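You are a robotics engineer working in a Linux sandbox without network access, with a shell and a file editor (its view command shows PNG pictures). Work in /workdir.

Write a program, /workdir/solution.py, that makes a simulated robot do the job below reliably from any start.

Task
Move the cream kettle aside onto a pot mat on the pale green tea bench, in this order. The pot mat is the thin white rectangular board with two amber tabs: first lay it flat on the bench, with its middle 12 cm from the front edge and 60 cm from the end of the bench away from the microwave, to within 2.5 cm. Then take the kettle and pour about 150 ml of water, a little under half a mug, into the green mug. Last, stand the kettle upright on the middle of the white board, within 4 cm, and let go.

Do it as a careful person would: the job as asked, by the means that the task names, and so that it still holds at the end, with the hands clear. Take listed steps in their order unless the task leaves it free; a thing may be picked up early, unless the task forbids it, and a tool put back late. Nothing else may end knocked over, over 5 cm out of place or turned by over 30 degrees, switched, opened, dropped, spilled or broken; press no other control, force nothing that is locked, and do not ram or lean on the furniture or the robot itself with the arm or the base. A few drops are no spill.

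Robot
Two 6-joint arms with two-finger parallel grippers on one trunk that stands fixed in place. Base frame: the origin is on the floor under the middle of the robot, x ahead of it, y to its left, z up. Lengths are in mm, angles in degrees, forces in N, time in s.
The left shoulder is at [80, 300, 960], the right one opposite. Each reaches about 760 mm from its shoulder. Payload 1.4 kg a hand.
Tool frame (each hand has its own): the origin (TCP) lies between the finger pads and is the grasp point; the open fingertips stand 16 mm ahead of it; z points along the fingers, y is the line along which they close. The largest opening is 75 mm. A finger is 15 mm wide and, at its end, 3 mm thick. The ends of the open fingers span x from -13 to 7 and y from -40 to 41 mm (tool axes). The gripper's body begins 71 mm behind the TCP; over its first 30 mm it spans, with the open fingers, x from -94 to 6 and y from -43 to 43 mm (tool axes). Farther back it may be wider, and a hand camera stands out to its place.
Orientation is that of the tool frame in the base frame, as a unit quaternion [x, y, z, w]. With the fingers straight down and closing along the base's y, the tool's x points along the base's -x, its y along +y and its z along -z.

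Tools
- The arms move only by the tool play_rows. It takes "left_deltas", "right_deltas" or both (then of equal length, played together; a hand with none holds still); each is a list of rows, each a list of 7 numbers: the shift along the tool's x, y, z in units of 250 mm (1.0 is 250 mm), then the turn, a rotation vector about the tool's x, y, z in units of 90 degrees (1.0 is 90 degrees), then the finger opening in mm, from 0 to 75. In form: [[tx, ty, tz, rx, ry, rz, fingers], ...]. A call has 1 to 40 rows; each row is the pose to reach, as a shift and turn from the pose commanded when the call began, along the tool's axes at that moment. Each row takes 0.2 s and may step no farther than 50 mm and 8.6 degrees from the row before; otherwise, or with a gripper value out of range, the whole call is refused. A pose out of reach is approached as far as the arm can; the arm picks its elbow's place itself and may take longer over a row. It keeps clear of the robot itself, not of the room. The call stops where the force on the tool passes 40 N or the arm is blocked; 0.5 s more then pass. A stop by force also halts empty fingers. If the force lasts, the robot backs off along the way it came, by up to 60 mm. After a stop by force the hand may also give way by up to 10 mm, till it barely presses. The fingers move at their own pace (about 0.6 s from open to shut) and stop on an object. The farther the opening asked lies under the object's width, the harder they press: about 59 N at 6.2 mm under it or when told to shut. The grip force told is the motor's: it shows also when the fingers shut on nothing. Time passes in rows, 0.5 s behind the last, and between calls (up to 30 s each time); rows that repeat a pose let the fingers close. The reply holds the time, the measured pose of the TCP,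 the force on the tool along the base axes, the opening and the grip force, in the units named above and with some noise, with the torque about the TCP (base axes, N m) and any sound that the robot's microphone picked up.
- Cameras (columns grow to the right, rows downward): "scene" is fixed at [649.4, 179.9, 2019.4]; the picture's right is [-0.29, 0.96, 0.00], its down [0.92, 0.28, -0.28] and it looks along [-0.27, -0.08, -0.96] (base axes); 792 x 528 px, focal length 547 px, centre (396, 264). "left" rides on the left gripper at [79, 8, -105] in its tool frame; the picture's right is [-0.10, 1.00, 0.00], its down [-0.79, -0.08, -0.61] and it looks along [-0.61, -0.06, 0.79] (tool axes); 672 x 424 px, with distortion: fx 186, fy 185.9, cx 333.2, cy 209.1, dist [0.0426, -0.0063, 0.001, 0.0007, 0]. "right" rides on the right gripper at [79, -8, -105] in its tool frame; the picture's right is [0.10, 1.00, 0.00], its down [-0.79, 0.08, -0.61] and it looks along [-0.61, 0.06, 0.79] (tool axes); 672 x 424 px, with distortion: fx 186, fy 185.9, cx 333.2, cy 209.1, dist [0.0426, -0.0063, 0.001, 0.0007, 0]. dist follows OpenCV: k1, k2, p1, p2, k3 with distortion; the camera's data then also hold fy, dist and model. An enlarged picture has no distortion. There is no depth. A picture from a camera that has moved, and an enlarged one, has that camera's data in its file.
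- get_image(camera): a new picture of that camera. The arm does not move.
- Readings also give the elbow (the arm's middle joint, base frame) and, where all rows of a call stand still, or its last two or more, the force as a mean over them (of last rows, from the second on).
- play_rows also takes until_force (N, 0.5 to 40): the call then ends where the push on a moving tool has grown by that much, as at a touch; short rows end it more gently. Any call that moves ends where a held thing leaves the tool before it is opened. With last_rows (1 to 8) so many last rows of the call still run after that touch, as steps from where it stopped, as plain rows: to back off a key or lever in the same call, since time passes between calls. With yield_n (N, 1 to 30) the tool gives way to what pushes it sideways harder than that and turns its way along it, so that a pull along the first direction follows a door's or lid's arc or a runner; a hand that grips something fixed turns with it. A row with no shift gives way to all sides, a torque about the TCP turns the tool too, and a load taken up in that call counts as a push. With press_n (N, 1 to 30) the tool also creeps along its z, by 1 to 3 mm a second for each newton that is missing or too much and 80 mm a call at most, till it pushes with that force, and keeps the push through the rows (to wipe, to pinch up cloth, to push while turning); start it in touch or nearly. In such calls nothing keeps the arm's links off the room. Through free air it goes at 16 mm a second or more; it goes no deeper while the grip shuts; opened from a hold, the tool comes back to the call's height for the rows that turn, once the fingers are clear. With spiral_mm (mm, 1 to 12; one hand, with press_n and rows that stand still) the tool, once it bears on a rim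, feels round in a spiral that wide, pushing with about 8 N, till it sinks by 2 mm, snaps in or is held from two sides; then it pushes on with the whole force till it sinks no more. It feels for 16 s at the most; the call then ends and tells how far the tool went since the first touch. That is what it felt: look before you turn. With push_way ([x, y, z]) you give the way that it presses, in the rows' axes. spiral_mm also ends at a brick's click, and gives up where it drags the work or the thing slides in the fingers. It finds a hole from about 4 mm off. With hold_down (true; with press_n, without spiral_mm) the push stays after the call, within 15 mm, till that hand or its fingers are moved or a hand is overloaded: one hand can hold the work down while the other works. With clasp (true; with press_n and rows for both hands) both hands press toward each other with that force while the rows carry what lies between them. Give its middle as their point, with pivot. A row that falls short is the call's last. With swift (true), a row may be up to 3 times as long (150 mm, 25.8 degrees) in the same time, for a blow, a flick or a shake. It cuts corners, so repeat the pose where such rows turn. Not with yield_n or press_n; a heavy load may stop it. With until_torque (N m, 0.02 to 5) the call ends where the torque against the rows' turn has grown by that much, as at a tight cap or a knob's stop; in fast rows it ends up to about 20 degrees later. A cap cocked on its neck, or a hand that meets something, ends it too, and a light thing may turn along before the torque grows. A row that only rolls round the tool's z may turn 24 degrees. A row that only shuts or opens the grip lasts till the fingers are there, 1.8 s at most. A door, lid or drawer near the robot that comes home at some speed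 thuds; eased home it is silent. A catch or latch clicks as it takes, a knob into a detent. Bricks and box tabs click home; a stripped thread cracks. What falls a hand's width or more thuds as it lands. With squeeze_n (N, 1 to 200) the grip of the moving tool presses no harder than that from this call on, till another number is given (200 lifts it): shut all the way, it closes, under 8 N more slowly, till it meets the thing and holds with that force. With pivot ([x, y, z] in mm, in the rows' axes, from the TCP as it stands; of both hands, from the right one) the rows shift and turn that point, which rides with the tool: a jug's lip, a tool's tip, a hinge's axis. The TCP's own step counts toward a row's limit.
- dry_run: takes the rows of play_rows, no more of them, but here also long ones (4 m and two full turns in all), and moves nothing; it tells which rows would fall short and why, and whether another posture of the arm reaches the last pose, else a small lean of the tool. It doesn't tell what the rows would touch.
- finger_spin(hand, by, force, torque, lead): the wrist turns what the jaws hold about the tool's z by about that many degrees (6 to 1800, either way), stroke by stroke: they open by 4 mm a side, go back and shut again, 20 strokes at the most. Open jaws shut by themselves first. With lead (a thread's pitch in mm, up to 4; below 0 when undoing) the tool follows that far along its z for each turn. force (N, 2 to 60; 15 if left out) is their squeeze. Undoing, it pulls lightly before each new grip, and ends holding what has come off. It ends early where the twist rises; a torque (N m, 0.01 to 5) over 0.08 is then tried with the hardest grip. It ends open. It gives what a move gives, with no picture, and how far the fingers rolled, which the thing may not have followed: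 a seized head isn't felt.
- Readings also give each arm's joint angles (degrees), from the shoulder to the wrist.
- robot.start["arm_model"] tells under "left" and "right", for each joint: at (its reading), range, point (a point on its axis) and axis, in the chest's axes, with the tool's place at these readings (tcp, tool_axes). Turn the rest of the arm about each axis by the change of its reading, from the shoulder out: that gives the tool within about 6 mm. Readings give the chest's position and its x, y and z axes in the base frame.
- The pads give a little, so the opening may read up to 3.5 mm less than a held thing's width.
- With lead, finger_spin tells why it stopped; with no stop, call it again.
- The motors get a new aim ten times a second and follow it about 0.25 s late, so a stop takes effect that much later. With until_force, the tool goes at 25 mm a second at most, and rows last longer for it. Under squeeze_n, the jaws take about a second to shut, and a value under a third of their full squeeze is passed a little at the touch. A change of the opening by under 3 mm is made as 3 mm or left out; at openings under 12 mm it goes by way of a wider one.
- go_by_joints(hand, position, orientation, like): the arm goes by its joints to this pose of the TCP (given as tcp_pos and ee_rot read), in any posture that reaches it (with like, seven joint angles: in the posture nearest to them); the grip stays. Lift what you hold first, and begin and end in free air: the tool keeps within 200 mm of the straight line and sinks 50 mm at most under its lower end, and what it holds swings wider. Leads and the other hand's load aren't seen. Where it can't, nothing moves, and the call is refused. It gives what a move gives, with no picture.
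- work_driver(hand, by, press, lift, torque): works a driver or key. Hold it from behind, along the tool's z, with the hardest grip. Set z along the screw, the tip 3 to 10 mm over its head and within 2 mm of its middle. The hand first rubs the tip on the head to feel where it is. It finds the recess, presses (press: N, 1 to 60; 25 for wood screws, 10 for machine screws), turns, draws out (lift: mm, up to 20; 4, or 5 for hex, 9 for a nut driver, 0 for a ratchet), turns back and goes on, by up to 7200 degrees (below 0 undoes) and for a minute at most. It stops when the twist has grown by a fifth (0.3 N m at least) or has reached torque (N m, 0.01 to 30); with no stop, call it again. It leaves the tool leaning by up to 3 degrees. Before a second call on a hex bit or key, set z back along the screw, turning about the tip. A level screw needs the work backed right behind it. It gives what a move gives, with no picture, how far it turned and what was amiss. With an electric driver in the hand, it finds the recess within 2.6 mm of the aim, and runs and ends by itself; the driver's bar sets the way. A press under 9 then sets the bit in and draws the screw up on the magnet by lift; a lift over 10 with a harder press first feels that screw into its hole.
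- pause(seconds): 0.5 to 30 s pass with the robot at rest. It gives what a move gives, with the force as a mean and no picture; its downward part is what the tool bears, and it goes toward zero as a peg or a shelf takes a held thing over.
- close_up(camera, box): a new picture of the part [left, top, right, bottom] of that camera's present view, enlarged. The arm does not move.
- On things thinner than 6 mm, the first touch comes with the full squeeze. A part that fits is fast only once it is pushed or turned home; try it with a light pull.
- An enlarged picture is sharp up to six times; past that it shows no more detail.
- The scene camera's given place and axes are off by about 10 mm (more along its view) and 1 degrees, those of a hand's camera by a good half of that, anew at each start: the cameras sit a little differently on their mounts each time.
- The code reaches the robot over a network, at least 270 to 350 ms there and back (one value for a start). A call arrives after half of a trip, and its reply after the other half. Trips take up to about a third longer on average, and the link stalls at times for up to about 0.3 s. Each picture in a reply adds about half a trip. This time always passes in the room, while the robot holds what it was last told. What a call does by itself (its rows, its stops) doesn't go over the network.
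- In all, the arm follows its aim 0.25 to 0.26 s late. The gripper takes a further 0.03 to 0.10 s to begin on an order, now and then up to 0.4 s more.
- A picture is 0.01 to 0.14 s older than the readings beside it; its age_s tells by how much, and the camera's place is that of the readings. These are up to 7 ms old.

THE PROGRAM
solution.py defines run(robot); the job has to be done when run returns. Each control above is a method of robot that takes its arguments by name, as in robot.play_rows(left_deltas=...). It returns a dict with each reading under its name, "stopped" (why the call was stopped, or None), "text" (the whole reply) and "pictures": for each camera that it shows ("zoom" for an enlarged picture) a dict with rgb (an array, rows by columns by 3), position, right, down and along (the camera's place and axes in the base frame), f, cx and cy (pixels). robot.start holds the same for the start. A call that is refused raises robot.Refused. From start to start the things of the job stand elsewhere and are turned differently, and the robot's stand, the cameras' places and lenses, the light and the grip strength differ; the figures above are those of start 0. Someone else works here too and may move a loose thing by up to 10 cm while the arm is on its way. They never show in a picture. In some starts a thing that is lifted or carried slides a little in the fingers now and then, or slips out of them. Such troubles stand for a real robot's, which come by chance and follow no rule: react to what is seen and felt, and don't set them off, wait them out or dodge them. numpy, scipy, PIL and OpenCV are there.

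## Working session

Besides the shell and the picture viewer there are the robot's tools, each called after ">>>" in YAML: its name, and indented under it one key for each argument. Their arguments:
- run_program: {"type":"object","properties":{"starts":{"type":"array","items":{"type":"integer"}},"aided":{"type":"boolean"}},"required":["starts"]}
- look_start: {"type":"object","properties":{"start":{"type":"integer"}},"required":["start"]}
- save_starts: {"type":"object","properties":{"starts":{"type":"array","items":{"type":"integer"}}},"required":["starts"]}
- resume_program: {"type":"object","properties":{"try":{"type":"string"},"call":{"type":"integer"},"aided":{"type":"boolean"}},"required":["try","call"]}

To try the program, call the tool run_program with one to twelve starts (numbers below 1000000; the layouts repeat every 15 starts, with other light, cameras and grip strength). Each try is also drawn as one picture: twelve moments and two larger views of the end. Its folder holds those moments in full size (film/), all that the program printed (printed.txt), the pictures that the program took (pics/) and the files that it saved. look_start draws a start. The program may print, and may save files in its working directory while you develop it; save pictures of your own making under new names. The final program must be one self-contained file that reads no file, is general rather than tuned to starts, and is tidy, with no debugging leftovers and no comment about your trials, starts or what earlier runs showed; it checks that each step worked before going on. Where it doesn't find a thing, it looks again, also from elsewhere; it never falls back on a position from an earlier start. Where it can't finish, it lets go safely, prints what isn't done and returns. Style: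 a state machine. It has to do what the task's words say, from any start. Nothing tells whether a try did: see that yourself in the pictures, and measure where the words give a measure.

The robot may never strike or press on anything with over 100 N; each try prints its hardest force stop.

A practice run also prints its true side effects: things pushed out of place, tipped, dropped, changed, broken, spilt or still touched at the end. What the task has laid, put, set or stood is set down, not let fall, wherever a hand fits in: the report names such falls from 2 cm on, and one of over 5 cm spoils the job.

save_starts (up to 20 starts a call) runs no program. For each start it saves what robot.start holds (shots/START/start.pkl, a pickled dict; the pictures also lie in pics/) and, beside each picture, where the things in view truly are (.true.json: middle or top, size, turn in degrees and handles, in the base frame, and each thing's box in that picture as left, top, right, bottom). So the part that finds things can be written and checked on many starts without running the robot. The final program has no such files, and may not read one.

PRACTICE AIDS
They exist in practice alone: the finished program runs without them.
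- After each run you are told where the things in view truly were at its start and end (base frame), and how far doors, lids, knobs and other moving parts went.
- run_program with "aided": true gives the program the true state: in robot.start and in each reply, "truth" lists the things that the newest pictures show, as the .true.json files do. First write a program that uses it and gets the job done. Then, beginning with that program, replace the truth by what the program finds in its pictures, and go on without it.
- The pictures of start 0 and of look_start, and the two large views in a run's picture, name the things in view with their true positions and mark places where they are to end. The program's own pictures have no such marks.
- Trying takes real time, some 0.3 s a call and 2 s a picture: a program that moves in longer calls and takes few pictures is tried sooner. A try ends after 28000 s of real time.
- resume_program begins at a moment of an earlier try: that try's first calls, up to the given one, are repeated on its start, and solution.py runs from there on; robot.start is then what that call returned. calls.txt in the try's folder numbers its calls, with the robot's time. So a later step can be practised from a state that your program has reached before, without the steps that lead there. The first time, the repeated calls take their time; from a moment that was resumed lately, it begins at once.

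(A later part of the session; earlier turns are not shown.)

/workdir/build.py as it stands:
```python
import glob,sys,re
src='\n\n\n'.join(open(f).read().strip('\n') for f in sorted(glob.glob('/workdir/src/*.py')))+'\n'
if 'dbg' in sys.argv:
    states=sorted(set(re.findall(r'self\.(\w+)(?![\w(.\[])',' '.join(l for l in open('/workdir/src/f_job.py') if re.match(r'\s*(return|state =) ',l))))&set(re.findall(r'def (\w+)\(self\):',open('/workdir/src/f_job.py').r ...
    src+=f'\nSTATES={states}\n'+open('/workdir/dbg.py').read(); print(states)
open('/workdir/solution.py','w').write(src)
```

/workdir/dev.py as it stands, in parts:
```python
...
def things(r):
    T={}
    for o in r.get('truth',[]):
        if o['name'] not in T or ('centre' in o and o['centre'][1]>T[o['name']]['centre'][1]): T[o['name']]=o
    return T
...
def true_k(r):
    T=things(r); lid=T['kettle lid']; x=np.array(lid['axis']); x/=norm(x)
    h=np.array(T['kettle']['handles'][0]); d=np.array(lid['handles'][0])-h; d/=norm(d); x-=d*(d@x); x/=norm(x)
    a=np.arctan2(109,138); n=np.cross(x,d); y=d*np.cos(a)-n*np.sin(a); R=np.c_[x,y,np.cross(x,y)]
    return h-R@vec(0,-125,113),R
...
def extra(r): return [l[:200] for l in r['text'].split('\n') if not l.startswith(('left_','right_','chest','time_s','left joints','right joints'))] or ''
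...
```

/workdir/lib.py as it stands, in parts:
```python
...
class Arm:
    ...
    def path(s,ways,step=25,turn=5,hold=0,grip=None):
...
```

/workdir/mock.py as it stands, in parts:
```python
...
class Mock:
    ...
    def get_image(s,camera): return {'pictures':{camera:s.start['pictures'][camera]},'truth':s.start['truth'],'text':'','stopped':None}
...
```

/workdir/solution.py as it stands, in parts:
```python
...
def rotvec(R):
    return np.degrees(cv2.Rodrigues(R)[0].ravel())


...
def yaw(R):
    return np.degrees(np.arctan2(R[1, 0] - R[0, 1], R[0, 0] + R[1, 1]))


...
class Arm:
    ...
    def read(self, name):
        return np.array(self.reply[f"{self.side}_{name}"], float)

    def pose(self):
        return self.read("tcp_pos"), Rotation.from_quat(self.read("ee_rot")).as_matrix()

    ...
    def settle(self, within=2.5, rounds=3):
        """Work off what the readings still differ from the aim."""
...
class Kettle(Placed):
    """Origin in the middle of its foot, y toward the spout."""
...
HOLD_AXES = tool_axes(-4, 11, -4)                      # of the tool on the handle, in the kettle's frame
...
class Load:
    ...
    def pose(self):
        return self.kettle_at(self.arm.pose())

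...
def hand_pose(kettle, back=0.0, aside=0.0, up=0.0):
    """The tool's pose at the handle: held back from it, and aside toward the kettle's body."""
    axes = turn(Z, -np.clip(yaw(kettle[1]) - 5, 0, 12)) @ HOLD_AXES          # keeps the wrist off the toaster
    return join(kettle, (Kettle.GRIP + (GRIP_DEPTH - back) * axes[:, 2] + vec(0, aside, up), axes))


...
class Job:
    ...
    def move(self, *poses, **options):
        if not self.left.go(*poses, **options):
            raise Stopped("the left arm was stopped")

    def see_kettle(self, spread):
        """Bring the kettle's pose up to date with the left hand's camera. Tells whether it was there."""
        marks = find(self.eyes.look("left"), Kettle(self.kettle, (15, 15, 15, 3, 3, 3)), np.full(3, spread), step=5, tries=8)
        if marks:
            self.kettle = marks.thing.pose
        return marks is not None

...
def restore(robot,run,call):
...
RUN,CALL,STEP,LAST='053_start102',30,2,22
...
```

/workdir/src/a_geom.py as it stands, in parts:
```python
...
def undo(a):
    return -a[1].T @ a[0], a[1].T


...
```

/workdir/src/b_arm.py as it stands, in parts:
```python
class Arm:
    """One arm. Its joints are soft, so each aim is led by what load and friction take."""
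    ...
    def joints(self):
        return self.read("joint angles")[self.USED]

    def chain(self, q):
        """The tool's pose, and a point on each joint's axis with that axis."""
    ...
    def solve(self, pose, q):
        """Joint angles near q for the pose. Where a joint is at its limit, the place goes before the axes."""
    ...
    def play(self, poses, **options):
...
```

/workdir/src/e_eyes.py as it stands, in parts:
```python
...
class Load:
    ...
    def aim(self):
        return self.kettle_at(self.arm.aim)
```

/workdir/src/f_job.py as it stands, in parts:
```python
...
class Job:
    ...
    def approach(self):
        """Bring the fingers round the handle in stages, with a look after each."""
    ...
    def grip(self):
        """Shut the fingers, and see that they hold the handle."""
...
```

>>> resume_program:
  try: "053_start102"
  call: 30
  aided: true

```text
start 102: the program ran to its end; ended at 81 s after 8 calls; force stops 0; side effects: kettle is still touched; picture: runs/054_start102/film.png
truly, at the start (base frame, mm): place mat blank middle [383.0, -130.0, 902.0], turned -90.0 degrees; tea bench top [608.0, 100.0, 900.0], turned -90.0 degrees; kettle middle [688.0, 87.0, 1014.0], turned -90.0 degrees; mug middle [425.0, 200.0, 947.0], turned 108.0 degrees; microwave timer dial middle [438.0, 417.0, 997.0], turned to 0.0 degrees (shut 0.0, open 300.0); teaspoon middle [370.0, -458.0, 907.0], turned -90.0 degrees; microwave power dial middle [438.0, 417.0, 1094.0], turned to 180.0 degrees (shut 0.0, open 180.0); kitchen scale tare button middle [442.0, -493.0, 919.0], slid to -0.0 (shut 0.0, open 2.0); kitchen scale middle [528.0, -438.0, 909.0], turned -90.0 degrees; tea bench first drawer middle [511.0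, 430.0, 797.0], slid to 0.0 (shut 0.0, open 320.0); microwave door middle [466.0, 646.0, 1041.0], turned to 0.0 degrees (shut 0.0, open 100.0); kettle switch middle [591.0, 63.0, 938.0], turned to 0.0 degrees (shut 0.0, open 14.0); tea bench second drawer middle [511.0, -230.0, 797.0], slid to 0.0 (shut 0.0, open 320.0); toaster browning dial middle [540.0, -168.0, 938.0], turned to 100.0 degrees (shut 0.0, open 250.0); kettle lid middle [689.0, 115.0, 1115.0], turned to -0.0 degrees (shut 0.0, open 82.0); kettle base middle [688.0, 118.0, 911.0], turned -90.0 degrees
truly, at the end (base frame, mm): place mat blank middle [450.0, -40.0, 902.0], turned -90.0 degrees; tea bench top [608.0, 100.0, 900.0], turned -90.0 degrees; kettle middle [693.0, 88.0, 1014.0], turned -88.0 degrees; mug middle [425.0, 200.0, 947.0], turned 108.0 degrees; toaster middle [680.0, -138.0, 995.0], turned -90.0 degrees; toaster lever middle [649.0, -138.0, 1026.0], slid to -0.0 (shut 0.0, open 76.0); kettle switch middle [597.0, 59.0, 938.0], turned to 0.0 degrees (shut 0.0, open 14.0); kettle lid middle [692.0, 116.0, 1115.0], turned to -0.0 degrees (shut 0.0, open 82.0); kettle base middle [688.0, 118.0, 911.0], turned -90.0 degrees; teaspoon middle [370.0, -458.0, 907.0], turned -90.0 degrees; kitchen scale tare button middle [442.0, -493.0, 919.0], slid to -0.0 (shut 0.0, open 2.0); toaster browning dial middle [540.0, -168.0, 938.0], turned to 100.0 degrees (shut 0.0, open 250.0); kitchen scale middle [528.0, -438.0, 909.0], turned -90.0 degrees; mug middle [768.0, -298.0, 947.0], turned 30.0 degrees; tea bench second drawer middle [511.0, -230.0, 797.0], slid to 0.0 (shut 0.0, open 320.0)
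truly, parts that move: microwave timer dial turns from 0 (shut) to 300 (open) degrees: 0 at the start, 0 to 0 on the way, 0 at the end; microwave power dial turns from 0 (shut) to 180 (open) degrees: 180 at the start, 180 to 180 on the way, 180 at the end; kitchen scale tare button slides from 0 (shut) to 2 (open) mm: -0 at the start, -0 to -0 on the way, -0 at the end; tea bench first drawer slides from 0 (shut) to 320 (open) mm: 0 at the start, 0 to 0 on the way, 0 at the end; microwave door turns from 0 (shut) to 100 (open) degrees: 0 at the start, 0 to 0 on the way, 0 at the end; kettle switch turns from 0 (shut) to 14 (open) degrees: 0 at the start, 0 to 0 on the way, 0 at the end; tea bench second drawer slides from 0 (shut) to 320 (open) mm: 0 at the start, 0 to 0 on the way, 0 at the end; toaster browning dial turns from 0 (shut) to 250 (open) degrees: 100 at the start, 100 to 100 on the way, 100 at the end
2 K [690.7 118.8 915.9] [-0.  -0.   2.9] tcp [ 709.    -5.1 1021. ] seat [  12.  -124.7  105. ] [-8.  -0.4 -2.5] grip 59.8 gap 21.1 F [-16.9   9.6  -5.9] [680.0, -138.0, 995.0]
   >> 6 79.9 ['stopped in row 2 (left hand): the arm was blocked; the commanded pose is now the measured one']
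4 K [691.9 118.8 915.9] [-0.  -0.1  2.4] tcp [ 709.2   -5.5 1020.9] seat [  12.2 -125.   104.9] [-7.8 -0.2 -2.4] grip 60.4 gap 21.1 F [ 2.2 -0.1 -0.4] [680.0, -138.0, 995.0]
8 79.9 [lift] lip true [107.7 234.3 114.9] est [110.2 246.6 126.7] tilt 0.1 rot err [0.3 0.  0. ] seat [  12.2 -125.   104.9] [-7.8 -0.2 -2.4] grip 60.4 trk [0. 0. 0.] lead 0 gap 21.1
```

```bash
cd /workdir; grep -v '^ *$' runs/054_start102/printed.txt | cut -c1-260
```

```text
2 K [690.7 118.8 915.9] [-0.  -0.   2.9] tcp [ 709.    -5.1 1021. ] seat [  12.  -124.7  105. ] [-8.  -0.4 -2.5] grip 59.8 gap 21.1 F [-16.9   9.6  -5.9] [680.0, -138.0, 995.0]
   >> 6 79.9 ['stopped in row 2 (left hand): the arm was blocked; the commanded pose is now the measured one']
4 K [691.9 118.8 915.9] [-0.  -0.1  2.4] tcp [ 709.2   -5.5 1020.9] seat [  12.2 -125.   104.9] [-7.8 -0.2 -2.4] grip 60.4 gap 21.1 F [ 2.2 -0.1 -0.4] [680.0, -138.0, 995.0]
8 79.9 [lift] lip true [107.7 234.3 114.9] est [110.2 246.6 126.7] tilt 0.1 rot err [0.3 0.  0. ] seat [  12.2 -125.   104.9] [-7.8 -0.2 -2.4] grip 60.4 trk [0. 0. 0.] lead 0 gap 21.1
```

```bash
cd /workdir; cat > tmp/tail9.py <<'E'
def true_seat(j):
    j.see_kettle(10); p,R=j.left.pose(); K,Rk=j.kettle
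    return Rk.T@(p-K)-Kettle.GRIP, rotvec(Rk.T@R@HOLD_AXES.T)
def tk(j):
    K,Rk=true_k({'truth':j.robot.get_image(camera='scene')['truth']}); T=things({'truth':j.robot.truth})
    return f"K {K} {yaw(Rk):.1f} toaster {T.get('toaster',{}).get('centre')} sw {T.get('kettle switch',{}).get('now')}"
def run(robot):
    j,name=restore(robot,RUN,CALL)
    arm=j.left
    for spread, back, aside in ((40, 110, 15), (15, 50, 10)):
        j.see_kettle(spread); j.move(hand_pose(j.kettle, back, aside), step=14); arm.settle(within=3 + back / 25)
    for aside,up in VARIANTS:
        j.see_kettle(10); k=j.kettle; print('variant',aside,up,tk(j))
        for back in BACKS:
            j.move(hand_pose(k, back, aside, up), step=8); arm.settle(within=3)
            s=true_seat(j); print('  back',back,tk(j),'seat',*s,'F',arm.read('force'),'trim',arm.trim)
        j.move(hand_pose(k, 50, aside, up), step=8); arm.trim=np.zeros(6); arm.settle(within=3)
    print('\n'*2+' '*1500)
E
cat > tmp/mk.sh <<'E'
cd /workdir; python3 build.py dbg >/dev/null; echo "$2" >> solution.py; cat tmp/$1 >> solution.py; python3 -c "import solution"
E
bash tmp/mk.sh tail9.py "RUN,CALL,VARIANTS,BACKS='053_start105',27,[(6,0),(6,-10),(0,0),(6,10)],(24,16,8,0)"; python3 -c "
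import pickle;d=pickle.load(open('/workdir/runs/053_start105/states.pkl','rb'));print({k:v['name'] for k,v in d.items() if k<40})" 2>&1 | tail -1; grep -n "find_kettle\]" runs/053_start105/printed.txt | cut -c1-60
```

```text
{0: 'survey', 3: 'slide_mat', 10: 'survey', 13: 'slide_mat', 20: 'survey', 24: 'find_mug', 25: 'find_kettle', 27: 'approach', 33: 'grip', 35: 'lift', 36: 'line_up'}
7:27 88.4 [find_kettle] K [688. 218. 916.] est-true [-18.4  
38:95 241.9 [find_kettle] K [431.1 103.5 904.1] est-true [-1
```

>>> resume_program:
  try: "053_start105"
  call: 27
  aided: true

```text
start 105: the program ran to its end; ended at 166 s after 77 calls; force stops 0; side effects: none; picture: runs/055_start105/film.png
truly, at the start (base frame, mm): place mat blank middle [381.0, -196.0, 902.0], turned -90.0 degrees; tea bench top [608.0, 200.0, 900.0], turned -90.0 degrees; kettle middle [688.0, 187.0, 1014.0], turned -90.0 degrees; mug middle [435.0, 381.0, 947.0], turned 84.0 degrees; teaspoon middle [343.0, -420.0, 907.0], turned -90.0 degrees; kitchen scale tare button middle [415.0, -455.0, 919.0], slid to -0.0 (shut 0.0, open 2.0); microwave timer dial middle [438.0, 517.0, 997.0], turned to 0.0 degrees (shut 0.0, open 300.0); microwave power dial middle [438.0, 517.0, 1094.0], turned to 180.0 degrees (shut 0.0, open 180.0); kitchen scale middle [501.0, -400.0, 909.0], turned -90.0 degrees; kettle switch middle [591.0, 163.0, 938.0], turned to 0.0 degrees (shut 0.0, open 14.0); tea bench first drawer middle [511.0, 530.0, 797.0], slid to 0.0 (shut 0.0, open 320.0); kettle lid middle [689.0, 215.0, 1115.0], turned to -0.0 degrees (shut 0.0, open 82.0); kettle base middle [688.0, 218.0, 911.0], turned -90.0 degrees; toaster browning dial middle [513.0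, -130.0, 938.0], turned to 100.0 degrees (shut 0.0, open 250.0); toaster cancel button middle [516.0, -70.0, 938.0], slid to -0.0 (shut 0.0, open 2.0)
truly, at the end (base frame, mm): place mat blank middle [457.0, 52.0, 902.0], turned -90.0 degrees; tea bench top [608.0, 200.0, 900.0], turned -90.0 degrees; kettle middle [701.0, 181.0, 1014.0], turned -78.0 degrees; mug middle [435.0, 381.0, 947.0], turned 84.0 degrees; kettle lid middle [696.0, 208.0, 1115.0], turned to -0.0 degrees (shut 0.0, open 82.0); kettle base middle [690.0, 216.0, 911.0], turned -88.0 degrees; teaspoon middle [343.0, -420.0, 907.0], turned -90.0 degrees; toaster lever middle [622.0, -100.0, 1026.0], slid to -0.0 (shut 0.0, open 76.0); toaster middle [653.0, -100.0, 995.0], turned -90.0 degrees; kitchen scale tare button middle [415.0, -455.0, 919.0], slid to -0.0 (shut 0.0, open 2.0); kitchen scale middle [501.0, -400.0, 909.0], turned -90.0 degrees; tea bench second drawer middle [511.0, -130.0, 797.0], slid to 0.0 (shut 0.0, open 320.0); mug middle [742.0, -260.0, 947.0], turned 30.0 degrees
truly, parts that move: kitchen scale tare button slides from 0 (shut) to 2 (open) mm: -0 at the start, -0 to -0 on the way, -0 at the end; microwave timer dial turns from 0 (shut) to 300 (open) degrees: 0 at the start, 0 to 0 on the way, 0 at the end; microwave power dial turns from 0 (shut) to 180 (open) degrees: 180 at the start, 180 to 180 on the way, 180 at the end; kettle switch turns from 0 (shut) to 14 (open) degrees: 0 at the start, 0 to 0 on the way, 0 at the end; tea bench first drawer slides from 0 (shut) to 320 (open) mm: 0 at the start, 0 to 0 on the way, 0 at the end; kettle lid turns from 0 (shut) to 82 (open) degrees: -0 at the start, -0 to -0 on the way, -0 at the end; toaster browning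 dial turns from 0 (shut) to 250 (open) degrees: 100 at the start, 100 to 100 on the way, 100 at the end; toaster cancel button slides from 0 (shut) to 2 (open) mm: -0 at the start, -0 to -0 on the way, -0 at the end
 -1.8 -0.2] F [-13.6   4.2  -1.5] trim [-0.1 -0.1  0.1 -0.2  0.  -0.2]
  back 0 K [692.7 213.9 915.9] 7.5 toaster [653.0, -100.0, 995.0] sw 0.0 seat [12.  -4.5  2. ] [ 0.  -2.1 -2.9] F [-11.2   1.8  -1.2] trim [-0.1 -0.1  0.1 -0.2  0.  -0.2]
variant 6 10 K [692.7 213.9 915.9] 7.5 toaster [653.0, -100.0, 995.0] sw 0.0
  back 24 K [692.7 213.9 915.9] 7.5 toaster [653.0, -100.0, 995.0] sw 0.0 seat [-3.3  3.1 12.9] [ 0.4 -0.1 -2.3] F [-3.5  1.4  1.2] trim [ 0.1  0.3 -0.5  0.2 -0.1 -0.2]
  back 16 K [692.7 213.9 915.9] 7.5 toaster [653.0, -100.0, 995.0] sw 0.0 seat [ 4.6  0.7 11.7] [ 0.7 -0.4 -2. ] F [-9.7  3.8 -1.6] trim [ 0.1  0.3 -0.5  0.2 -0.1 -0.2]
  back 8 K [693.3 214.  916.2] 8.2 toaster [653.0, -100.0, 995.0] sw 0.0 seat [10.2  0.3  8.9] [ 0.9 -0.3 -1.2] F [-14.    4.6  -3.4] trim [ 0.1  0.3 -0.5  0.2 -0.1 -0.2]
  back 0 K [694.7 212.6 916.4] 12.2 toaster [653.0, -100.0, 995.0] sw 0.0 seat [ 9.6 -1.7  8. ] [ 0.4 -1.5 -4.2] F [ 0.1 -2.4  2.9] trim [-0.4  0.3  0.1 -0.8  0.1 -0.2]
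```

```bash
cd /workdir; grep -v '^ *$' runs/055_start105/printed.txt | cut -c1-260
```

```text
variant 6 0 K [688. 218. 916.] 0.0 toaster [653.0, -100.0, 995.0] sw 0.0
  back 24 K [688. 218. 916.] 0.0 toaster [653.0, -100.0, 995.0] sw 0.0 seat [-2.5  4.7  1.1] [-0.1 -0.8 -1.3] F [-6.2  2.4 -0.3] trim [0. 0. 0. 0. 0. 0.]
  back 16 K [688. 218. 916.] 0.0 toaster [653.0, -100.0, 995.0] sw 0.0 seat [ 7.7  4.5 -0. ] [ 0.  -1.8  1.5] F [-10.6   3.    0. ] trim [0. 0. 0. 0. 0. 0.]
  back 8 K [688. 218. 916.] 0.0 toaster [653.0, -100.0, 995.0] sw 0.0 seat [15.6  4.8 -1.4] [ 0.  -1.8  1.3] F [-6.5  1.2 -1.1] trim [0. 0. 0. 0. 0. 0.]
  back 0 K [690.9 217.2 916.4] 2.4 toaster [653.0, -100.0, 995.0] sw 0.0 seat [14.8  3.3 -1.1] [ 0.1 -1.5 -0.3] F [-9.1  2.4 -0.3] trim [0. 0. 0. 0. 0. 0.]
variant 6 -10 K [690.9 217.2 916.4] 2.4 toaster [653.0, -100.0, 995.0] sw 0.0
  back 24 K [690.9 217.2 916.4] 2.4 toaster [653.0, -100.0, 995.0] sw 0.0 seat [-1.6  8.  -5.4] [ 0.  -0.5 -1. ] F [-2.9  2.8  1.4] trim [-0.1 -0.  -0.  -0.  -0.4 -0.3]
  back 16 K [690.9 217.2 916.4] 2.4 toaster [653.0, -100.0, 995.0] sw 0.0 seat [ 5.5  3.6 -9.7] [ 0.2 -1.  -0.3] F [-12.8   4.8  -1.2] trim [-0.1 -0.  -0.  -0.  -0.4 -0.3]
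  back 8 K [690.9 217.2 916.4] 2.4 toaster [653.0, -100.0, 995.0] sw 0.0 seat [ 13.    3.3 -10.3] [ 0.3 -1.   0.1] F [-7.9  2.2 -0.8] trim [-0.1 -0.  -0.  -0.  -0.4 -0.3]
  back 0 K [692.2 215.9 916.3] 4.1 toaster [653.0, -100.0, 995.0] sw 0.0 seat [ 15.6   3.1 -10.2] [ 0.1 -1.8 -0.5] F [-9.2  1.9 -0.8] trim [-0.1 -0.  -0.  -0.  -0.4 -0.3]
variant 0 0 K [692.2 215.9 916.3] 4.1 toaster [653.0, -100.0, 995.0] sw 0.0
  back 24 K [692.2 215.9 916.3] 4.1 toaster [653.0, -100.0, 995.0] sw 0.0 seat [-3.3 -1.8  3. ] [-0.3 -0.3 -1.4] F [-4.4 -0.2  0.6] trim [-0.1 -0.1  0.1 -0.2  0.  -0.2]
  back 16 K [692.2 215.9 916.3] 4.1 toaster [653.0, -100.0, 995.0] sw 0.0 seat [ 5.5 -2.   1.6] [ 0.1 -0.5 -0.4] F [-12.3   3.8  -0.8] trim [-0.1 -0.1  0.1 -0.2  0.  -0.2]
  back 8 K [692.2 215.9 916.3] 4.1 toaster [653.0, -100.0, 995.0] sw 0.0 seat [12.5 -2.6  2.6] [-0.  -1.8 -0.2] F [-13.6   4.2  -1.5] trim [-0.1 -0.1  0.1 -0.2  0.  -0.2]
  back 0 K [692.7 213.9 915.9] 7.5 toaster [653.0, -100.0, 995.0] sw 0.0 seat [12.  -4.5  2. ] [ 0.  -2.1 -2.9] F [-11.2   1.8  -1.2] trim [-0.1 -0.1  0.1 -0.2  0.  -0.2]
variant 6 10 K [692.7 213.9 915.9] 7.5 toaster [653.0, -100.0, 995.0] sw 0.0
  back 24 K [692.7 213.9 915.9] 7.5 toaster [653.0, -100.0, 995.0] sw 0.0 seat [-3.3  3.1 12.9] [ 0.4 -0.1 -2.3] F [-3.5  1.4  1.2] trim [ 0.1  0.3 -0.5  0.2 -0.1 -0.2]
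  back 16 K [692.7 213.9 915.9] 7.5 toaster [653.0, -100.0, 995.0] sw 0.0 seat [ 4.6  0.7 11.7] [ 0.7 -0.4 -2. ] F [-9.7  3.8 -1.6] trim [ 0.1  0.3 -0.5  0.2 -0.1 -0.2]
  back 8 K [693.3 214.  916.2] 8.2 toaster [653.0, -100.0, 995.0] sw 0.0 seat [10.2  0.3  8.9] [ 0.9 -0.3 -1.2] F [-14.    4.6  -3.4] trim [ 0.1  0.3 -0.5  0.2 -0.1 -0.2]
  back 0 K [694.7 212.6 916.4] 12.2 toaster [653.0, -100.0, 995.0] sw 0.0 seat [ 9.6 -1.7  8. ] [ 0.4 -1.5 -4.2] F [ 0.1 -2.4  2.9] trim [-0.4  0.3  0.1 -0.8  0.1 -0.2]
```

```bash
cd /workdir; sed -i 's/        j.see_kettle(spread); j.move(hand_pose(j.kettle, back, aside), step=14); arm.settle(within=3 + back \/ 25)/        print("look",*true_seat(j)); j.move(hand_pose(j.kettle, back, aside), step=14); arm.settle(within=3 + back \/ 25); print("  trk",arm.pose()[0]-arm.aim[0],rotvec(arm.pose()[1]@arm.aim[1].T),arm.read("force"))/; s/j.see_kettle(10); p,R/j.see_kettle(sp); p,R/; s/def true_seat(j):/def true_seat(j,sp=10):/; s/print("look",\*true_seat(j))/print("look",*true_seat(j,spread))/' tmp/tail9.py; bash tmp/mk.sh tail9.py "RUN,CALL,VARIANTS,BACKS='053_start108',29,[(6,0)],(40,32,24,16,8,0)"
```

```text
(no output)
```

>>> resume_program:
  try: "053_start108"
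  call: 29
  aided: true

```text
start 108: the program ran to its end; ended at 118 s after 34 calls; force stops 0; side effects: none; picture: runs/056_start108/film.png
truly, at the start (base frame, mm): place mat blank middle [436.0, -195.0, 902.0], turned -90.0 degrees; tea bench top [608.0, 100.0, 900.0], turned -90.0 degrees; kettle middle [688.0, 87.0, 1014.0], turned -90.0 degrees; mug middle [488.0, 242.0, 947.0], turned -6.0 degrees; microwave timer dial middle [438.0, 417.0, 997.0], turned to 0.0 degrees (shut 0.0, open 300.0); teaspoon middle [370.0, -461.0, 907.0], turned -90.0 degrees; microwave power dial middle [438.0, 417.0, 1094.0], turned to 180.0 degrees (shut 0.0, open 180.0); kitchen scale tare button middle [442.0, -496.0, 919.0], slid to -0.0 (shut 0.0, open 2.0); kitchen scale middle [528.0, -441.0, 909.0], turned -90.0 degrees; tea bench first drawer middle [511.0, 430.0, 797.0], slid to 0.0 (shut 0.0, open 320.0); microwave door middle [466.0, 646.0, 1041.0], turned to 0.0 degrees (shut 0.0, open 100.0); kettle switch middle [591.0, 63.0, 938.0], turned to 0.0 degrees (shut 0.0, open 14.0); kitchen door lever middle [-31.0, 563.0, 1021.0], turned to -0.0 degrees (shut 0.0, open 40.0); tea bench second drawer middle [511.0, -230.0, 797.0], slid to 0.0 (shut 0.0, open 320.0); toaster browning dial middle [540.0, -171.0, 938.0], turned to 100.0 degrees (shut 0.0, open 250.0); kettle lid middle [689.0, 115.0, 1115.0], turned to -0.0 degrees (shut 0.0, open 82.0)
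truly, at the end (base frame, mm): place mat blank middle [444.0, -46.0, 902.0], turned -90.0 degrees; tea bench top [608.0, 100.0, 900.0], turned -90.0 degrees; kettle middle [687.0, 87.0, 1014.0], turned -91.0 degrees; mug middle [488.0, 242.0, 947.0], turned -6.0 degrees; kettle switch middle [591.0, 64.0, 938.0], turned to 0.0 degrees (shut 0.0, open 14.0); toaster lever middle [649.0, -141.0, 1026.0], slid to -0.0 (shut 0.0, open 76.0); toaster middle [680.0, -141.0, 995.0], turned -90.0 degrees; kettle lid middle [688.0, 115.0, 1115.0], turned to -0.0 degrees (shut 0.0, open 82.0); kettle base middle [688.0, 118.0, 911.0], turned -90.0 degrees; teaspoon middle [370.0, -461.0, 907.0], turned -90.0 degrees; toaster browning dial middle [540.0, -171.0, 938.0], turned to 100.0 degrees (shut 0.0, open 250.0); kitchen scale tare button middle [442.0, -496.0, 919.0], slid to -0.0 (shut 0.0, open 2.0); kitchen scale middle [528.0, -441.0, 909.0], turned -90.0 degrees; mug middle [768.0, -301.0, 947.0], turned 30.0 degrees; tea bench second drawer middle [511.0, -230.0, 797.0], slid to 0.0 (shut 0.0, open 320.0)
truly, parts that move: microwave timer dial turns from 0 (shut) to 300 (open) degrees: 0 at the start, 0 to 0 on the way, 0 at the end; microwave power dial turns from 0 (shut) to 180 (open) degrees: 180 at the start, 180 to 180 on the way, 180 at the end; kitchen scale tare button slides from 0 (shut) to 2 (open) mm: -0 at the start, -0 to -0 on the way, -0 at the end; tea bench first drawer slides from 0 (shut) to 320 (open) mm: 0 at the start, 0 to 0 on the way, 0 at the end; microwave door turns from 0 (shut) to 100 (open) degrees: 0 at the start, 0 to 0 on the way, 0 at the end; kettle switch turns from 0 (shut) to 14 (open) degrees: 0 at the start, 0 to 0 on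 the way, 0 at the end; kitchen door lever turns from 0 (shut) to 40 (open) degrees: -0 at the start, -0 to -0 on the way, -0 at the end; tea bench second drawer slides from 0 (shut) to 320 (open) mm: 0 at the start, 0 to 0 on the way, 0 at the end
 toaster [680.0, -141.0, 995.0] sw 0.0
  back 40 K [688. 118. 916.] 0.0 toaster [680.0, -141.0, 995.0] sw 0.0 seat [-18.7   8.3   2.8] [ 0.1  0.9 -1. ] F [-2.8  1.3 -0.1] trim [0. 0. 0. 0. 0. 0.]
  back 32 K [688. 118. 916.] 0.0 toaster [680.0, -141.0, 995.0] sw 0.0 seat [-12.    9.    1.3] [ 0.2  0.8 -1.3] F [-4.8  3.2 -0.2] trim [0. 0. 0. 0. 0. 0.]
  back 24 K [688. 118. 916.] 0.0 toaster [680.0, -141.0, 995.0] sw 0.0 seat [-4.8  7.7  1.1] [ 0.4  0.3 -1.5] F [ 3.5 -1.1  1.7] trim [0. 0. 0. 0. 0. 0.]
  back 16 K [688. 118. 916.] 0.0 toaster [680.0, -141.0, 995.0] sw 0.0 seat [ 1.7  7.  -4.2] [ 0.3  0.  -1.6] F [-11.4   5.7  -2.2] trim [0. 0. 0. 0. 0. 0.]
  back 8 K [688. 118. 916.] 0.0 toaster [680.0, -141.0, 995.0] sw 0.0 seat [10.4  7.1 -7.6] [ 0.2 -0.4 -0.7] F [-0.6  0.9  2.3] trim [ 0.   0.6 -0.6  0.1  0.2  0.3]
  back 0 K [688. 118. 916.] 0.0 toaster [680.0, -141.0, 995.0] sw 0.0 seat [ 12.9  10.1 -18. ] [ 0.5 -1.5 -0.5] F [ 4.7 -2.6  1.3] trim [-0.1  2.2 -3.2  2.   0.3  0.3]
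```

```bash
cd /workdir; grep -v '^ *$' runs/056_start108/printed.txt | cut -c1-260
```

```text
look [-178.8   25.7   69.1] [-3.2 -2.3 -0.9]
  trk [-1.3  0.5 -0.5] [ 0.4  0.4 -0.2] [-8.2  4.3 -1.7]
look [-90.8  25.5  11.8] [ 0.6  0.2 -1. ]
  trk [ 0.5  0.4 -1. ] [ 0.1  0.5 -0.5] [-13.    7.9  -2.3]
variant 6 0 K [688. 118. 916.] 0.0 toaster [680.0, -141.0, 995.0] sw 0.0
  back 40 K [688. 118. 916.] 0.0 toaster [680.0, -141.0, 995.0] sw 0.0 seat [-18.7   8.3   2.8] [ 0.1  0.9 -1. ] F [-2.8  1.3 -0.1] trim [0. 0. 0. 0. 0. 0.]
  back 32 K [688. 118. 916.] 0.0 toaster [680.0, -141.0, 995.0] sw 0.0 seat [-12.    9.    1.3] [ 0.2  0.8 -1.3] F [-4.8  3.2 -0.2] trim [0. 0. 0. 0. 0. 0.]
  back 24 K [688. 118. 916.] 0.0 toaster [680.0, -141.0, 995.0] sw 0.0 seat [-4.8  7.7  1.1] [ 0.4  0.3 -1.5] F [ 3.5 -1.1  1.7] trim [0. 0. 0. 0. 0. 0.]
  back 16 K [688. 118. 916.] 0.0 toaster [680.0, -141.0, 995.0] sw 0.0 seat [ 1.7  7.  -4.2] [ 0.3  0.  -1.6] F [-11.4   5.7  -2.2] trim [0. 0. 0. 0. 0. 0.]
  back 8 K [688. 118. 916.] 0.0 toaster [680.0, -141.0, 995.0] sw 0.0 seat [10.4  7.1 -7.6] [ 0.2 -0.4 -0.7] F [-0.6  0.9  2.3] trim [ 0.   0.6 -0.6  0.1  0.2  0.3]
  back 0 K [688. 118. 916.] 0.0 toaster [680.0, -141.0, 995.0] sw 0.0 seat [ 12.9  10.1 -18. ] [ 0.5 -1.5 -0.5] F [ 4.7 -2.6  1.3] trim [-0.1  2.2 -3.2  2.   0.3  0.3]
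```

```bash
cd /workdir; cat > tmp/tail10.py <<'E'
def run(robot):
    j,name=restore(robot,RUN,CALL)
    arm=j.left; play=arm.play
    print('stops',arm.stops.T,'limits',arm.limits.T)
    def logged(poses,**o):
        ok=play(poses,**o); p,R=arm.pose(); c=arm.command
        print(len(poses),'q',arm.q,'read',arm.joints(),'cmd-q',arm.solve(c,arm.q),'| pose-aim',p-arm.aim[0],'pose-cmd',p-c[0],'model-pose',arm.chain(arm.joints())[0][0]-p,'F',arm.read('force'),extra(arm.reply))
        return ok
    arm.play=logged
    j.approach(); j.grip()
    print('\n'*2+' '*1500)
E
bash tmp/mk.sh tail10.py "RUN,CALL='053_start108',29"
```

```text
(no output)
```

>>> resume_program:
  try: "053_start108"
  call: 29
  aided: true

```text
start 108: the program ran to its end; ended at 101 s after 13 calls; force stops 0; side effects: kettle is still touched; picture: runs/057_start108/film.png
truly, at the start (base frame, mm): place mat blank middle [436.0, -195.0, 902.0], turned -90.0 degrees; tea bench top [608.0, 100.0, 900.0], turned -90.0 degrees; kettle middle [688.0, 87.0, 1014.0], turned -90.0 degrees; mug middle [488.0, 242.0, 947.0], turned -6.0 degrees; microwave timer dial middle [438.0, 417.0, 997.0], turned to 0.0 degrees (shut 0.0, open 300.0); teaspoon middle [370.0, -461.0, 907.0], turned -90.0 degrees; microwave power dial middle [438.0, 417.0, 1094.0], turned to 180.0 degrees (shut 0.0, open 180.0); kitchen scale tare button middle [442.0, -496.0, 919.0], slid to -0.0 (shut 0.0, open 2.0); kitchen scale middle [528.0, -441.0, 909.0], turned -90.0 degrees; tea bench first drawer middle [511.0, 430.0, 797.0], slid to 0.0 (shut 0.0, open 320.0); microwave door middle [466.0, 646.0, 1041.0], turned to 0.0 degrees (shut 0.0, open 100.0); kettle switch middle [591.0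, 63.0, 938.0], turned to 0.0 degrees (shut 0.0, open 14.0); kitchen door lever middle [-31.0, 563.0, 1021.0], turned to -0.0 degrees (shut 0.0, open 40.0); tea bench second drawer middle [511.0, -230.0, 797.0], slid to 0.0 (shut 0.0, open 320.0); toaster browning dial middle [540.0, -171.0, 938.0], turned to 100.0 degrees (shut 0.0, open 250.0); kettle lid middle [689.0, 115.0, 1115.0], turned to -0.0 degrees (shut 0.0, open 82.0)
truly, at the end (base frame, mm): place mat blank middle [451.0, -47.0, 902.0], turned -91.0 degrees; kettle middle [693.0, 89.0, 1014.0], turned -86.0 degrees; mug middle [488.0, 242.0, 947.0], turned -6.0 degrees; kettle lid middle [692.0, 117.0, 1115.0], turned to -0.0 degrees (shut 0.0, open 82.0); toaster lever middle [649.0, -141.0, 1026.0], slid to -0.0 (shut 0.0, open 76.0); toaster middle [680.0, -141.0, 995.0], turned -90.0 degrees; kettle switch middle [598.0, 59.0, 938.0], turned to 0.0 degrees (shut 0.0, open 14.0); kettle base middle [688.0, 118.0, 911.0], turned -90.0 degrees; teaspoon middle [370.0, -461.0, 907.0], turned -90.0 degrees; kitchen scale tare button middle [442.0, -496.0, 919.0], slid to -0.0 (shut 0.0, open 2.0); toaster browning dial middle [540.0, -171.0, 938.0], turned to 100.0 degrees (shut 0.0, open 250.0); kitchen scale middle [528.0, -441.0, 909.0], turned -90.0 degrees; mug middle [768.0, -301.0, 947.0], turned 30.0 degrees; tea bench second drawer middle [511.0, -230.0, 797.0], slid to 0.0 (shut 0.0, open 320.0)
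truly, parts that move: microwave timer dial turns from 0 (shut) to 300 (open) degrees: 0 at the start, 0 to 0 on the way, 0 at the end; microwave power dial turns from 0 (shut) to 180 (open) degrees: 180 at the start, 180 to 180 on the way, 180 at the end; kitchen scale tare button slides from 0 (shut) to 2 (open) mm: -0 at the start, -0 to -0 on the way, -0 at the end; tea bench first drawer slides from 0 (shut) to 320 (open) mm: 0 at the start, 0 to 0 on the way, 0 at the end; microwave door turns from 0 (shut) to 100 (open) degrees: 0 at the start, 0 to 0 on the way, 0 at the end; kettle switch turns from 0 (shut) to 14 (open) degrees: 0 at the start, 0 to 0 on the way, 0 at the end; kitchen door lever turns from 0 (shut) to 40 (open) degrees: -0 at the start, -0 to -0 on the way, -0 at the end; tea bench second drawer slides from 0 (shut) to 320 (open) mm: 0 at the start, 0 to 0 on the way, 0 at the end
   9.9 116.1   7.8] | pose-aim [-0.4  2.1 32.7] pose-cmd [ -5.1  -4.5 -18.6] model-pose [ 0.6  0.4 -0.9] F [ 8.  -4.7 -1.2] 
1 q [ 29.8  69.2  23.5  12.4 116.3   8.3] read [ 29.7  69.4  20.3  15.7 116.6   8.7] cmd-q [ 29.7  70.8  18.   14.4 116.6   8.6] | pose-aim [-2.4  2.9 10.9] pose-cmd [-4.7  2.1 -6.4] model-pose [0.4 0.4 0.4] F [-9.5  4.6 -0.3] 
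11 98.0 [approach] K [692.7 114.2 915.7] est-true [-0.1 10.7 -5. ] [ 2.6  2.6 -4.5] tcp-in-K [  14.5 -112.7   95.9] gap 52.0 Kettle@l3:0.77/145 Kettle@l5:0.79/143 Kettle@l7:0.72/106
5 q [ 29.8  69.2  23.5  12.4 116.3   8.3] read [ 30.2  68.6  20.5  10.9 116.2   6.7] cmd-q [ 29.7  70.8  18.   14.4 116.6   8.6] | pose-aim [ 0.8 -5.5 37.4] pose-cmd [-1.5 -6.3 20.1] model-pose [ 0.3  0.1 -0.5] F [ 5.8 -5.1  3.4] 
13 100.0 [grip] K [691.4 121.  916.3] est-true [ 9.1  1.1 -0.3] [2.7 2.9 1.8] tcp-in-K [  21.4 -127.2  122.3] gap 22.8 seat [  21.4 -127.2  122.3] [ 1.3 -2.1 -3.6] grip 55.8 trk [ 0.8 -5.5 37.4] lead 21 gap 22.8 Kettle@l13:0.67/56
```

```bash
cd /workdir; grep -v '^ *$' runs/057_start108/printed.txt | cut -c1-330 | sed 's/  */ /g'
```

```text
stops [[-147. -87. 3. -87. 3. -117.]
 [ 172. 117. 174. 87. 177. 117.]] limits [[-147. -87. 18. -81. 3. -117.]
 [ 172. 117. 159. 81. 177. 117.]]
8 q [ 34.5 33.5 83.6 -11.1 121. 9.5] read [ 34.5 33.2 84. -10.7 120.8 9.5] cmd-q [ 34.2 34.2 82.9 -10.4 120.4 9. ] | pose-aim [-2.1 0.1 -1.1] pose-cmd [-4.6 -0.7 3.3] model-pose [ 0.1 0.1 -0. ] F [-6.1 3.6 0.7] 
5 q [ 31.8 48.9 59.7 -2.5 119.1 9.3] read [ 31.7 49.1 59.4 -2.3 118.8 8.9] cmd-q [ 31.5 49.6 59. -1.8 118.5 8.8] | pose-aim [ 0.4 0.3 -1. ] pose-cmd [-1.6 -1.1 4.1] model-pose [0.4 0.2 0.2] F [-10.8 5.8 -1.8] 
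4 q [ 29.8 69.2 23.5 12.4 116.3 8.3] read [ 30.1 68.4 27. 12.9 116.2 8.3] cmd-q [ 29.5 69.9 22.8 13.1 115.7 7.8] | pose-aim [ -6.4 -1.3 -19.3] pose-cmd [ -7.7 -3.4 -13.5] model-pose [ 0.2 0.3 -0.2] F [-9.1 3.1 -1.4] 
1 q [ 29.8 69.2 23.5 12.4 116.3 8.3] read [ 30. 72.8 22.7 14.6 116.2 8.4] cmd-q [ 29.3 70.5 20.3 11.8 115.9 7.9] | pose-aim [ -3.1 -1.8 -45.1] pose-cmd [ -9.5 -4.7 -56.6] model-pose [ 0.2 0.2 -0.2] F [10.3 -7. -3.3] 
1 q [ 29.8 69.2 23.5 12.4 116.3 8.3] read [ 29.6 64.2 29.8 6.7 116.1 8. ] cmd-q [ 29.2 66.6 22.3 9.9 116.1 7.8] | pose-aim [-0.4 2.1 32.7] pose-cmd [ -5.1 -4.5 -18.6] model-pose [ 0.6 0.4 -0.9] F [ 8. -4.7 -1.2] 
1 q [ 29.8 69.2 23.5 12.4 116.3 8.3] read [ 29.7 69.4 20.3 15.7 116.6 8.7] cmd-q [ 29.7 70.8 18. 14.4 116.6 8.6] | pose-aim [-2.4 2.9 10.9] pose-cmd [-4.7 2.1 -6.4] model-pose [0.4 0.4 0.4] F [-9.5 4.6 -0.3] 
11 98.0 [approach] K [692.7 114.2 915.7] est-true [-0.1 10.7 -5. ] [ 2.6 2.6 -4.5] tcp-in-K [ 14.5 -112.7 95.9] gap 52.0 Kettle@l3:0.77/145 Kettle@l5:0.79/143 Kettle@l7:0.72/106
5 q [ 29.8 69.2 23.5 12.4 116.3 8.3] read [ 30.2 68.6 20.5 10.9 116.2 6.7] cmd-q [ 29.7 70.8 18. 14.4 116.6 8.6] | pose-aim [ 0.8 -5.5 37.4] pose-cmd [-1.5 -6.3 20.1] model-pose [ 0.3 0.1 -0.5] F [ 5.8 -5.1 3.4] 
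13 100.0 [grip] K [691.4 121. 916.3] est-true [ 9.1 1.1 -0.3] [2.7 2.9 1.8] tcp-in-K [ 21.4 -127.2 122.3] gap 22.8 seat [ 21.4 -127.2 122.3] [ 1.3 -2.1 -3.6] grip 55.8 trk [ 0.8 -5.5 37.4] lead 21 gap 22.8 Kettle@l13:0.67/56
```

```bash
cd /workdir; cp -r src tmp/src_052; cat tmp/t31.py; cat mock.py | head -60; python3 - <<'E'
import pickle,glob,sys
sys.path.insert(0,'/workdir')
from dev import *
class R: start=pickle.load(open('shots/3/start.pkl','rb'))
arm=Arm(R,'left')
for f in sorted(glob.glob('runs/04[5]_*/states.pkl')+glob.glob('runs/05[13]_*/states.pkl')):
    d=pickle.load(open(f,'rb'))
    for k,v in d.items():
        if v['name']=='lift':
            s=v['load']['seat']; h=undo(s)
            print(f.split('/')[1],k,'q',v['arms'][0]['q'],'trim',np.abs(v['arms'][0]['trim']).max().round(1),'seat',h[0]-Kettle.GRIP,rotvec(h[1]@HOLD_AXES.T))
E
```

```text
import sys; sys.path.insert(0,'/workdir')
from tmp.t26 import *
from multiprocessing import Pool
def one(a):
    i,dm=a; j,by=setup(i,dm); L=j.left; m=j.robot; out={}; f0=L.follow; tag=['']
    def follow(way,weights=None,**k):
        n0=m.r['time_s']; d=judge(j,way[11:] if tag[0]=='lift' else way*2 if len(way)<2 else way,by) if j.load else None
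        r=f0(way,weights,**k)
        if d: d['n']=(m.r['time_s']-n0-.9)/.2; d['lead']=L.lead(L.q,L.weight); out.setdefault(tag[0],d)
        return r
    L.follow=follow; j.turn_right_arm(AWAY)
    j.eyes.zoom=lambda *a: j.eyes.frames['scene']; j.mat_shift=lambda *a:0
    import dev; dev.find=lambda *a,**k:None
    try:
        for tag[0],f in (('lift',j.lift),('wait',lambda:j.carry_to(j.at_mug(WAITING))),('pour',lambda:(setattr(j,'peak',84),j.pour())),('hover',j.hover),('relift',j.lift),('hover2',j.hover),('down',j.set_down)): f()
        j.kettle=upright((446,by-150,904),-10); tag[0]='far'
        j.move(hand_pose(j.kettle,200,25,20)); q=L.q; j.move(hand_pose(j.kettle)); j.load=Load(L,j.kettle); tag[0]='lift'; out['lift0']=out.pop('lift'); j.lift()
    except Trouble as e: print(i,dm,tag,e)
    return out
if __name__=='__main__':
    for dm in ((0,0),):
        R=Pool(2).map(one,[(i,dm) for i in range(15)]); print(dm)
        for k in R[0]: print('  ',k,fmt(worst([r[k] for r in R if k in r])))
import sys,pickle,json,glob,runpy,copy,numpy as np
from scipy.spatial.transform import Rotation as Rot
class Mock:
    class Refused(Exception): pass
    def __init__(s,i):
        s.start=pickle.load(open(f'/workdir/shots/{i}/start.pkl','rb'))
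        T=[o for f in sorted(glob.glob(f'/workdir/shots/{i}/pics/*.true.json')) for o in json.load(open(f))['things']]
        s.start['truth']=T; s.r={k:v for k,v in s.start.items() if k!='pictures'}; s.n=0
    def play_rows(s,left_deltas=None,right_deltas=None,**k):
        a=sys._getframe(1).f_locals['self']; rows=np.array(left_deltas or right_deltas); assert len(rows)<=40
        d=np.diff(np.r_[np.zeros((1,7)),rows],axis=0); assert np.linalg.norm(d[:,:3],axis=1).max()<=.2001
        r=s.r=dict(s.r); r['time_s']=round(r['time_s']+.2*len(rows)+.9,1); r['text']=''; r['stopped']=None
        lead=a.lead(a.q,a.weight)
        if lead>100: print('!! LEAD at call end',round(lead))
        r[a.side+'_tcp_pos']=list(a.aim[0]); r[a.side+'_ee_rot']=list(Rot.from_matrix(a.aim[1]).as_quat()); r[a.side+'_joint angles']=list(np.insert(a.q,2,0))
        r[a.side+'_finger_gap']=max(a.opening,22.8) if a.side=='left' else a.opening
        return r
    def pause(s,seconds): return s.r
    def get_image(s,camera): return {'pictures':{camera:s.start['pictures'][camera]},'truth':s.start['truth'],'text':'','stopped':None}
    def close_up(s,camera,box): return {'pictures':{'zoom':s.start['pictures'][camera]},'truth':s.start['truth'],'text':'','stopped':None}
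if __name__=='__main__':
    import io,contextlib
    for i in map(int,sys.argv[2:]):
        m=Mock(i); b=io.StringIO()
        try:
            with contextlib.redirect_stdout(b): runpy.run_path(sys.argv[1])['run'](m)
        finally: print(i,'mock time',m.r['time_s'],[l for l in b.getvalue().split('\n') if l.startswith('!!')])
045_start3 28 q [ 29.   67.   27.5  11.3 111.7   7. ] trim 1.3 seat [ -1.9   0.3 -13.3] [-1.5 -0.  -7. ]
045_start45 25 q [ 20.1  44.3  69.7 -14.7 104.2  10. ] trim 0.0 seat [12.  -0.2  0.8] [ 0.1 -0.  -3.2]
045_start46 39 q [ 15.1  42.8  72.9 -14.   99.4   3. ] trim 0.0 seat [15.1 -1.2 -4.2] [ 0.  -1.  -2.4]
045_start47 49 q [ 21.3  44.8  68.6 -13.9 107.8   3.8] trim 0.0 seat [15.6 -0.2 -2.9] [ 0.   0.1 -1.7]
045_start49 30 q [ 29.3  55.9  47.9  -2.9 110.9  10.5] trim 0.3 seat [13.9 -1.4 -9.3] [-0.4  1.5 -2.7]
045_start50 36 q [ 24.9  54.2  52.6  -3.3 110.    7.4] trim 0.9 seat [13.2 -1.9 -5.2] [ 1.  -6.2 -3.2]
045_start51 25 q [ 30.4  57.9  45.3  -4.1 116.5   9.1] trim 0.0 seat [15.3 -1.2 -1.1] [ 0.4 -1.9 -2.9]
045_start53 43 q [ 24.4  51.4  58.3  -9.8 108.1  10.9] trim 0.0 seat [11.1 -1.  -0.5] [ 0.4 -3.  -2.8]
045_start54 29 q [ 29.3  57.8  44.9  -2.7 112.6   8.5] trim 0.4 seat [ 16.3  -1.4 -10.4] [ 0.2 -0.5 -1.5]
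045_start56 38 q [ 29.3  59.9  40.3   3.2 111.7   8.3] trim 0.8 seat [ 14.2  -0.6 -10. ] [-0.   0.4 -2.9]
051_start57 38 q [ 29.6  57.5  45.7  -3.4 114.9  16.4] trim 0.5 seat [16.7 -1.3 -3.1] [-0.1 -1.5 -1.6]
051_start58 26 q [ 29.7  63.5  35.5   3.7 115.6   9.1] trim 0.9 seat [16.2 -1.6 -8.5] [-0.2 -2.6 -2. ]
051_start59 28 q [ 25.1  50.8  57.5  -7.  109.5   9.3] trim 0.6 seat [10.  -1.3 -4.6] [ 0.2 -2.  -3.3]
051_start63 28 q [ 29.7  68.   26.8   9.8 115.9   7.8] trim 0.6 seat [  3.6  -0.4 -13.7] [-0.2 -0.5 -3.3]
051_start67 25 q [ 21.4  47.   65.8 -11.5 108.6   4.5] trim 0.0 seat [14.7 -0.9 -1.8] [ 0.1 -1.2 -2. ]
051_start70 36 q [ 20.3  45.2  67.9 -12.8 105.2   9.2] trim 0.0 seat [12.  -0.5 -1.1] [-0.5  0.8 -3.4]
053_start102 30 q [ 29.6  58.   44.5  -2.3 115.3  16.6] trim 0.5 seat [12.8 -1.4 -6.8] [ 0.1 -1.2 -2.5]
053_start105 35 q [ 20.2  44.3  70.2 -15.5 104.8   9.2] trim 0.0 seat [13.1 -1.4 -0.9] [ 0.4 -2.3 -2.3]
053_start105 104 q [ 51.    8.1 126.3 -33.3 123.4  13.8] trim 0.5 seat [17.6 -1.  -2.1] [-0.4  0.4 -1.4]
053_start106 26 q [ 14.6  42.7  72.8 -13.2  97.2   2.9] trim 0.0 seat [ 8.  -1.  -3.4] [ 0.6 -1.3 -4.5]
053_start108 40 q [ 29.8  69.3  23.5  12.2 116.3   8.2] trim 2.5 seat [-10.7   3.1 -11.5] [-0.6 -0.8 -9.9]
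```

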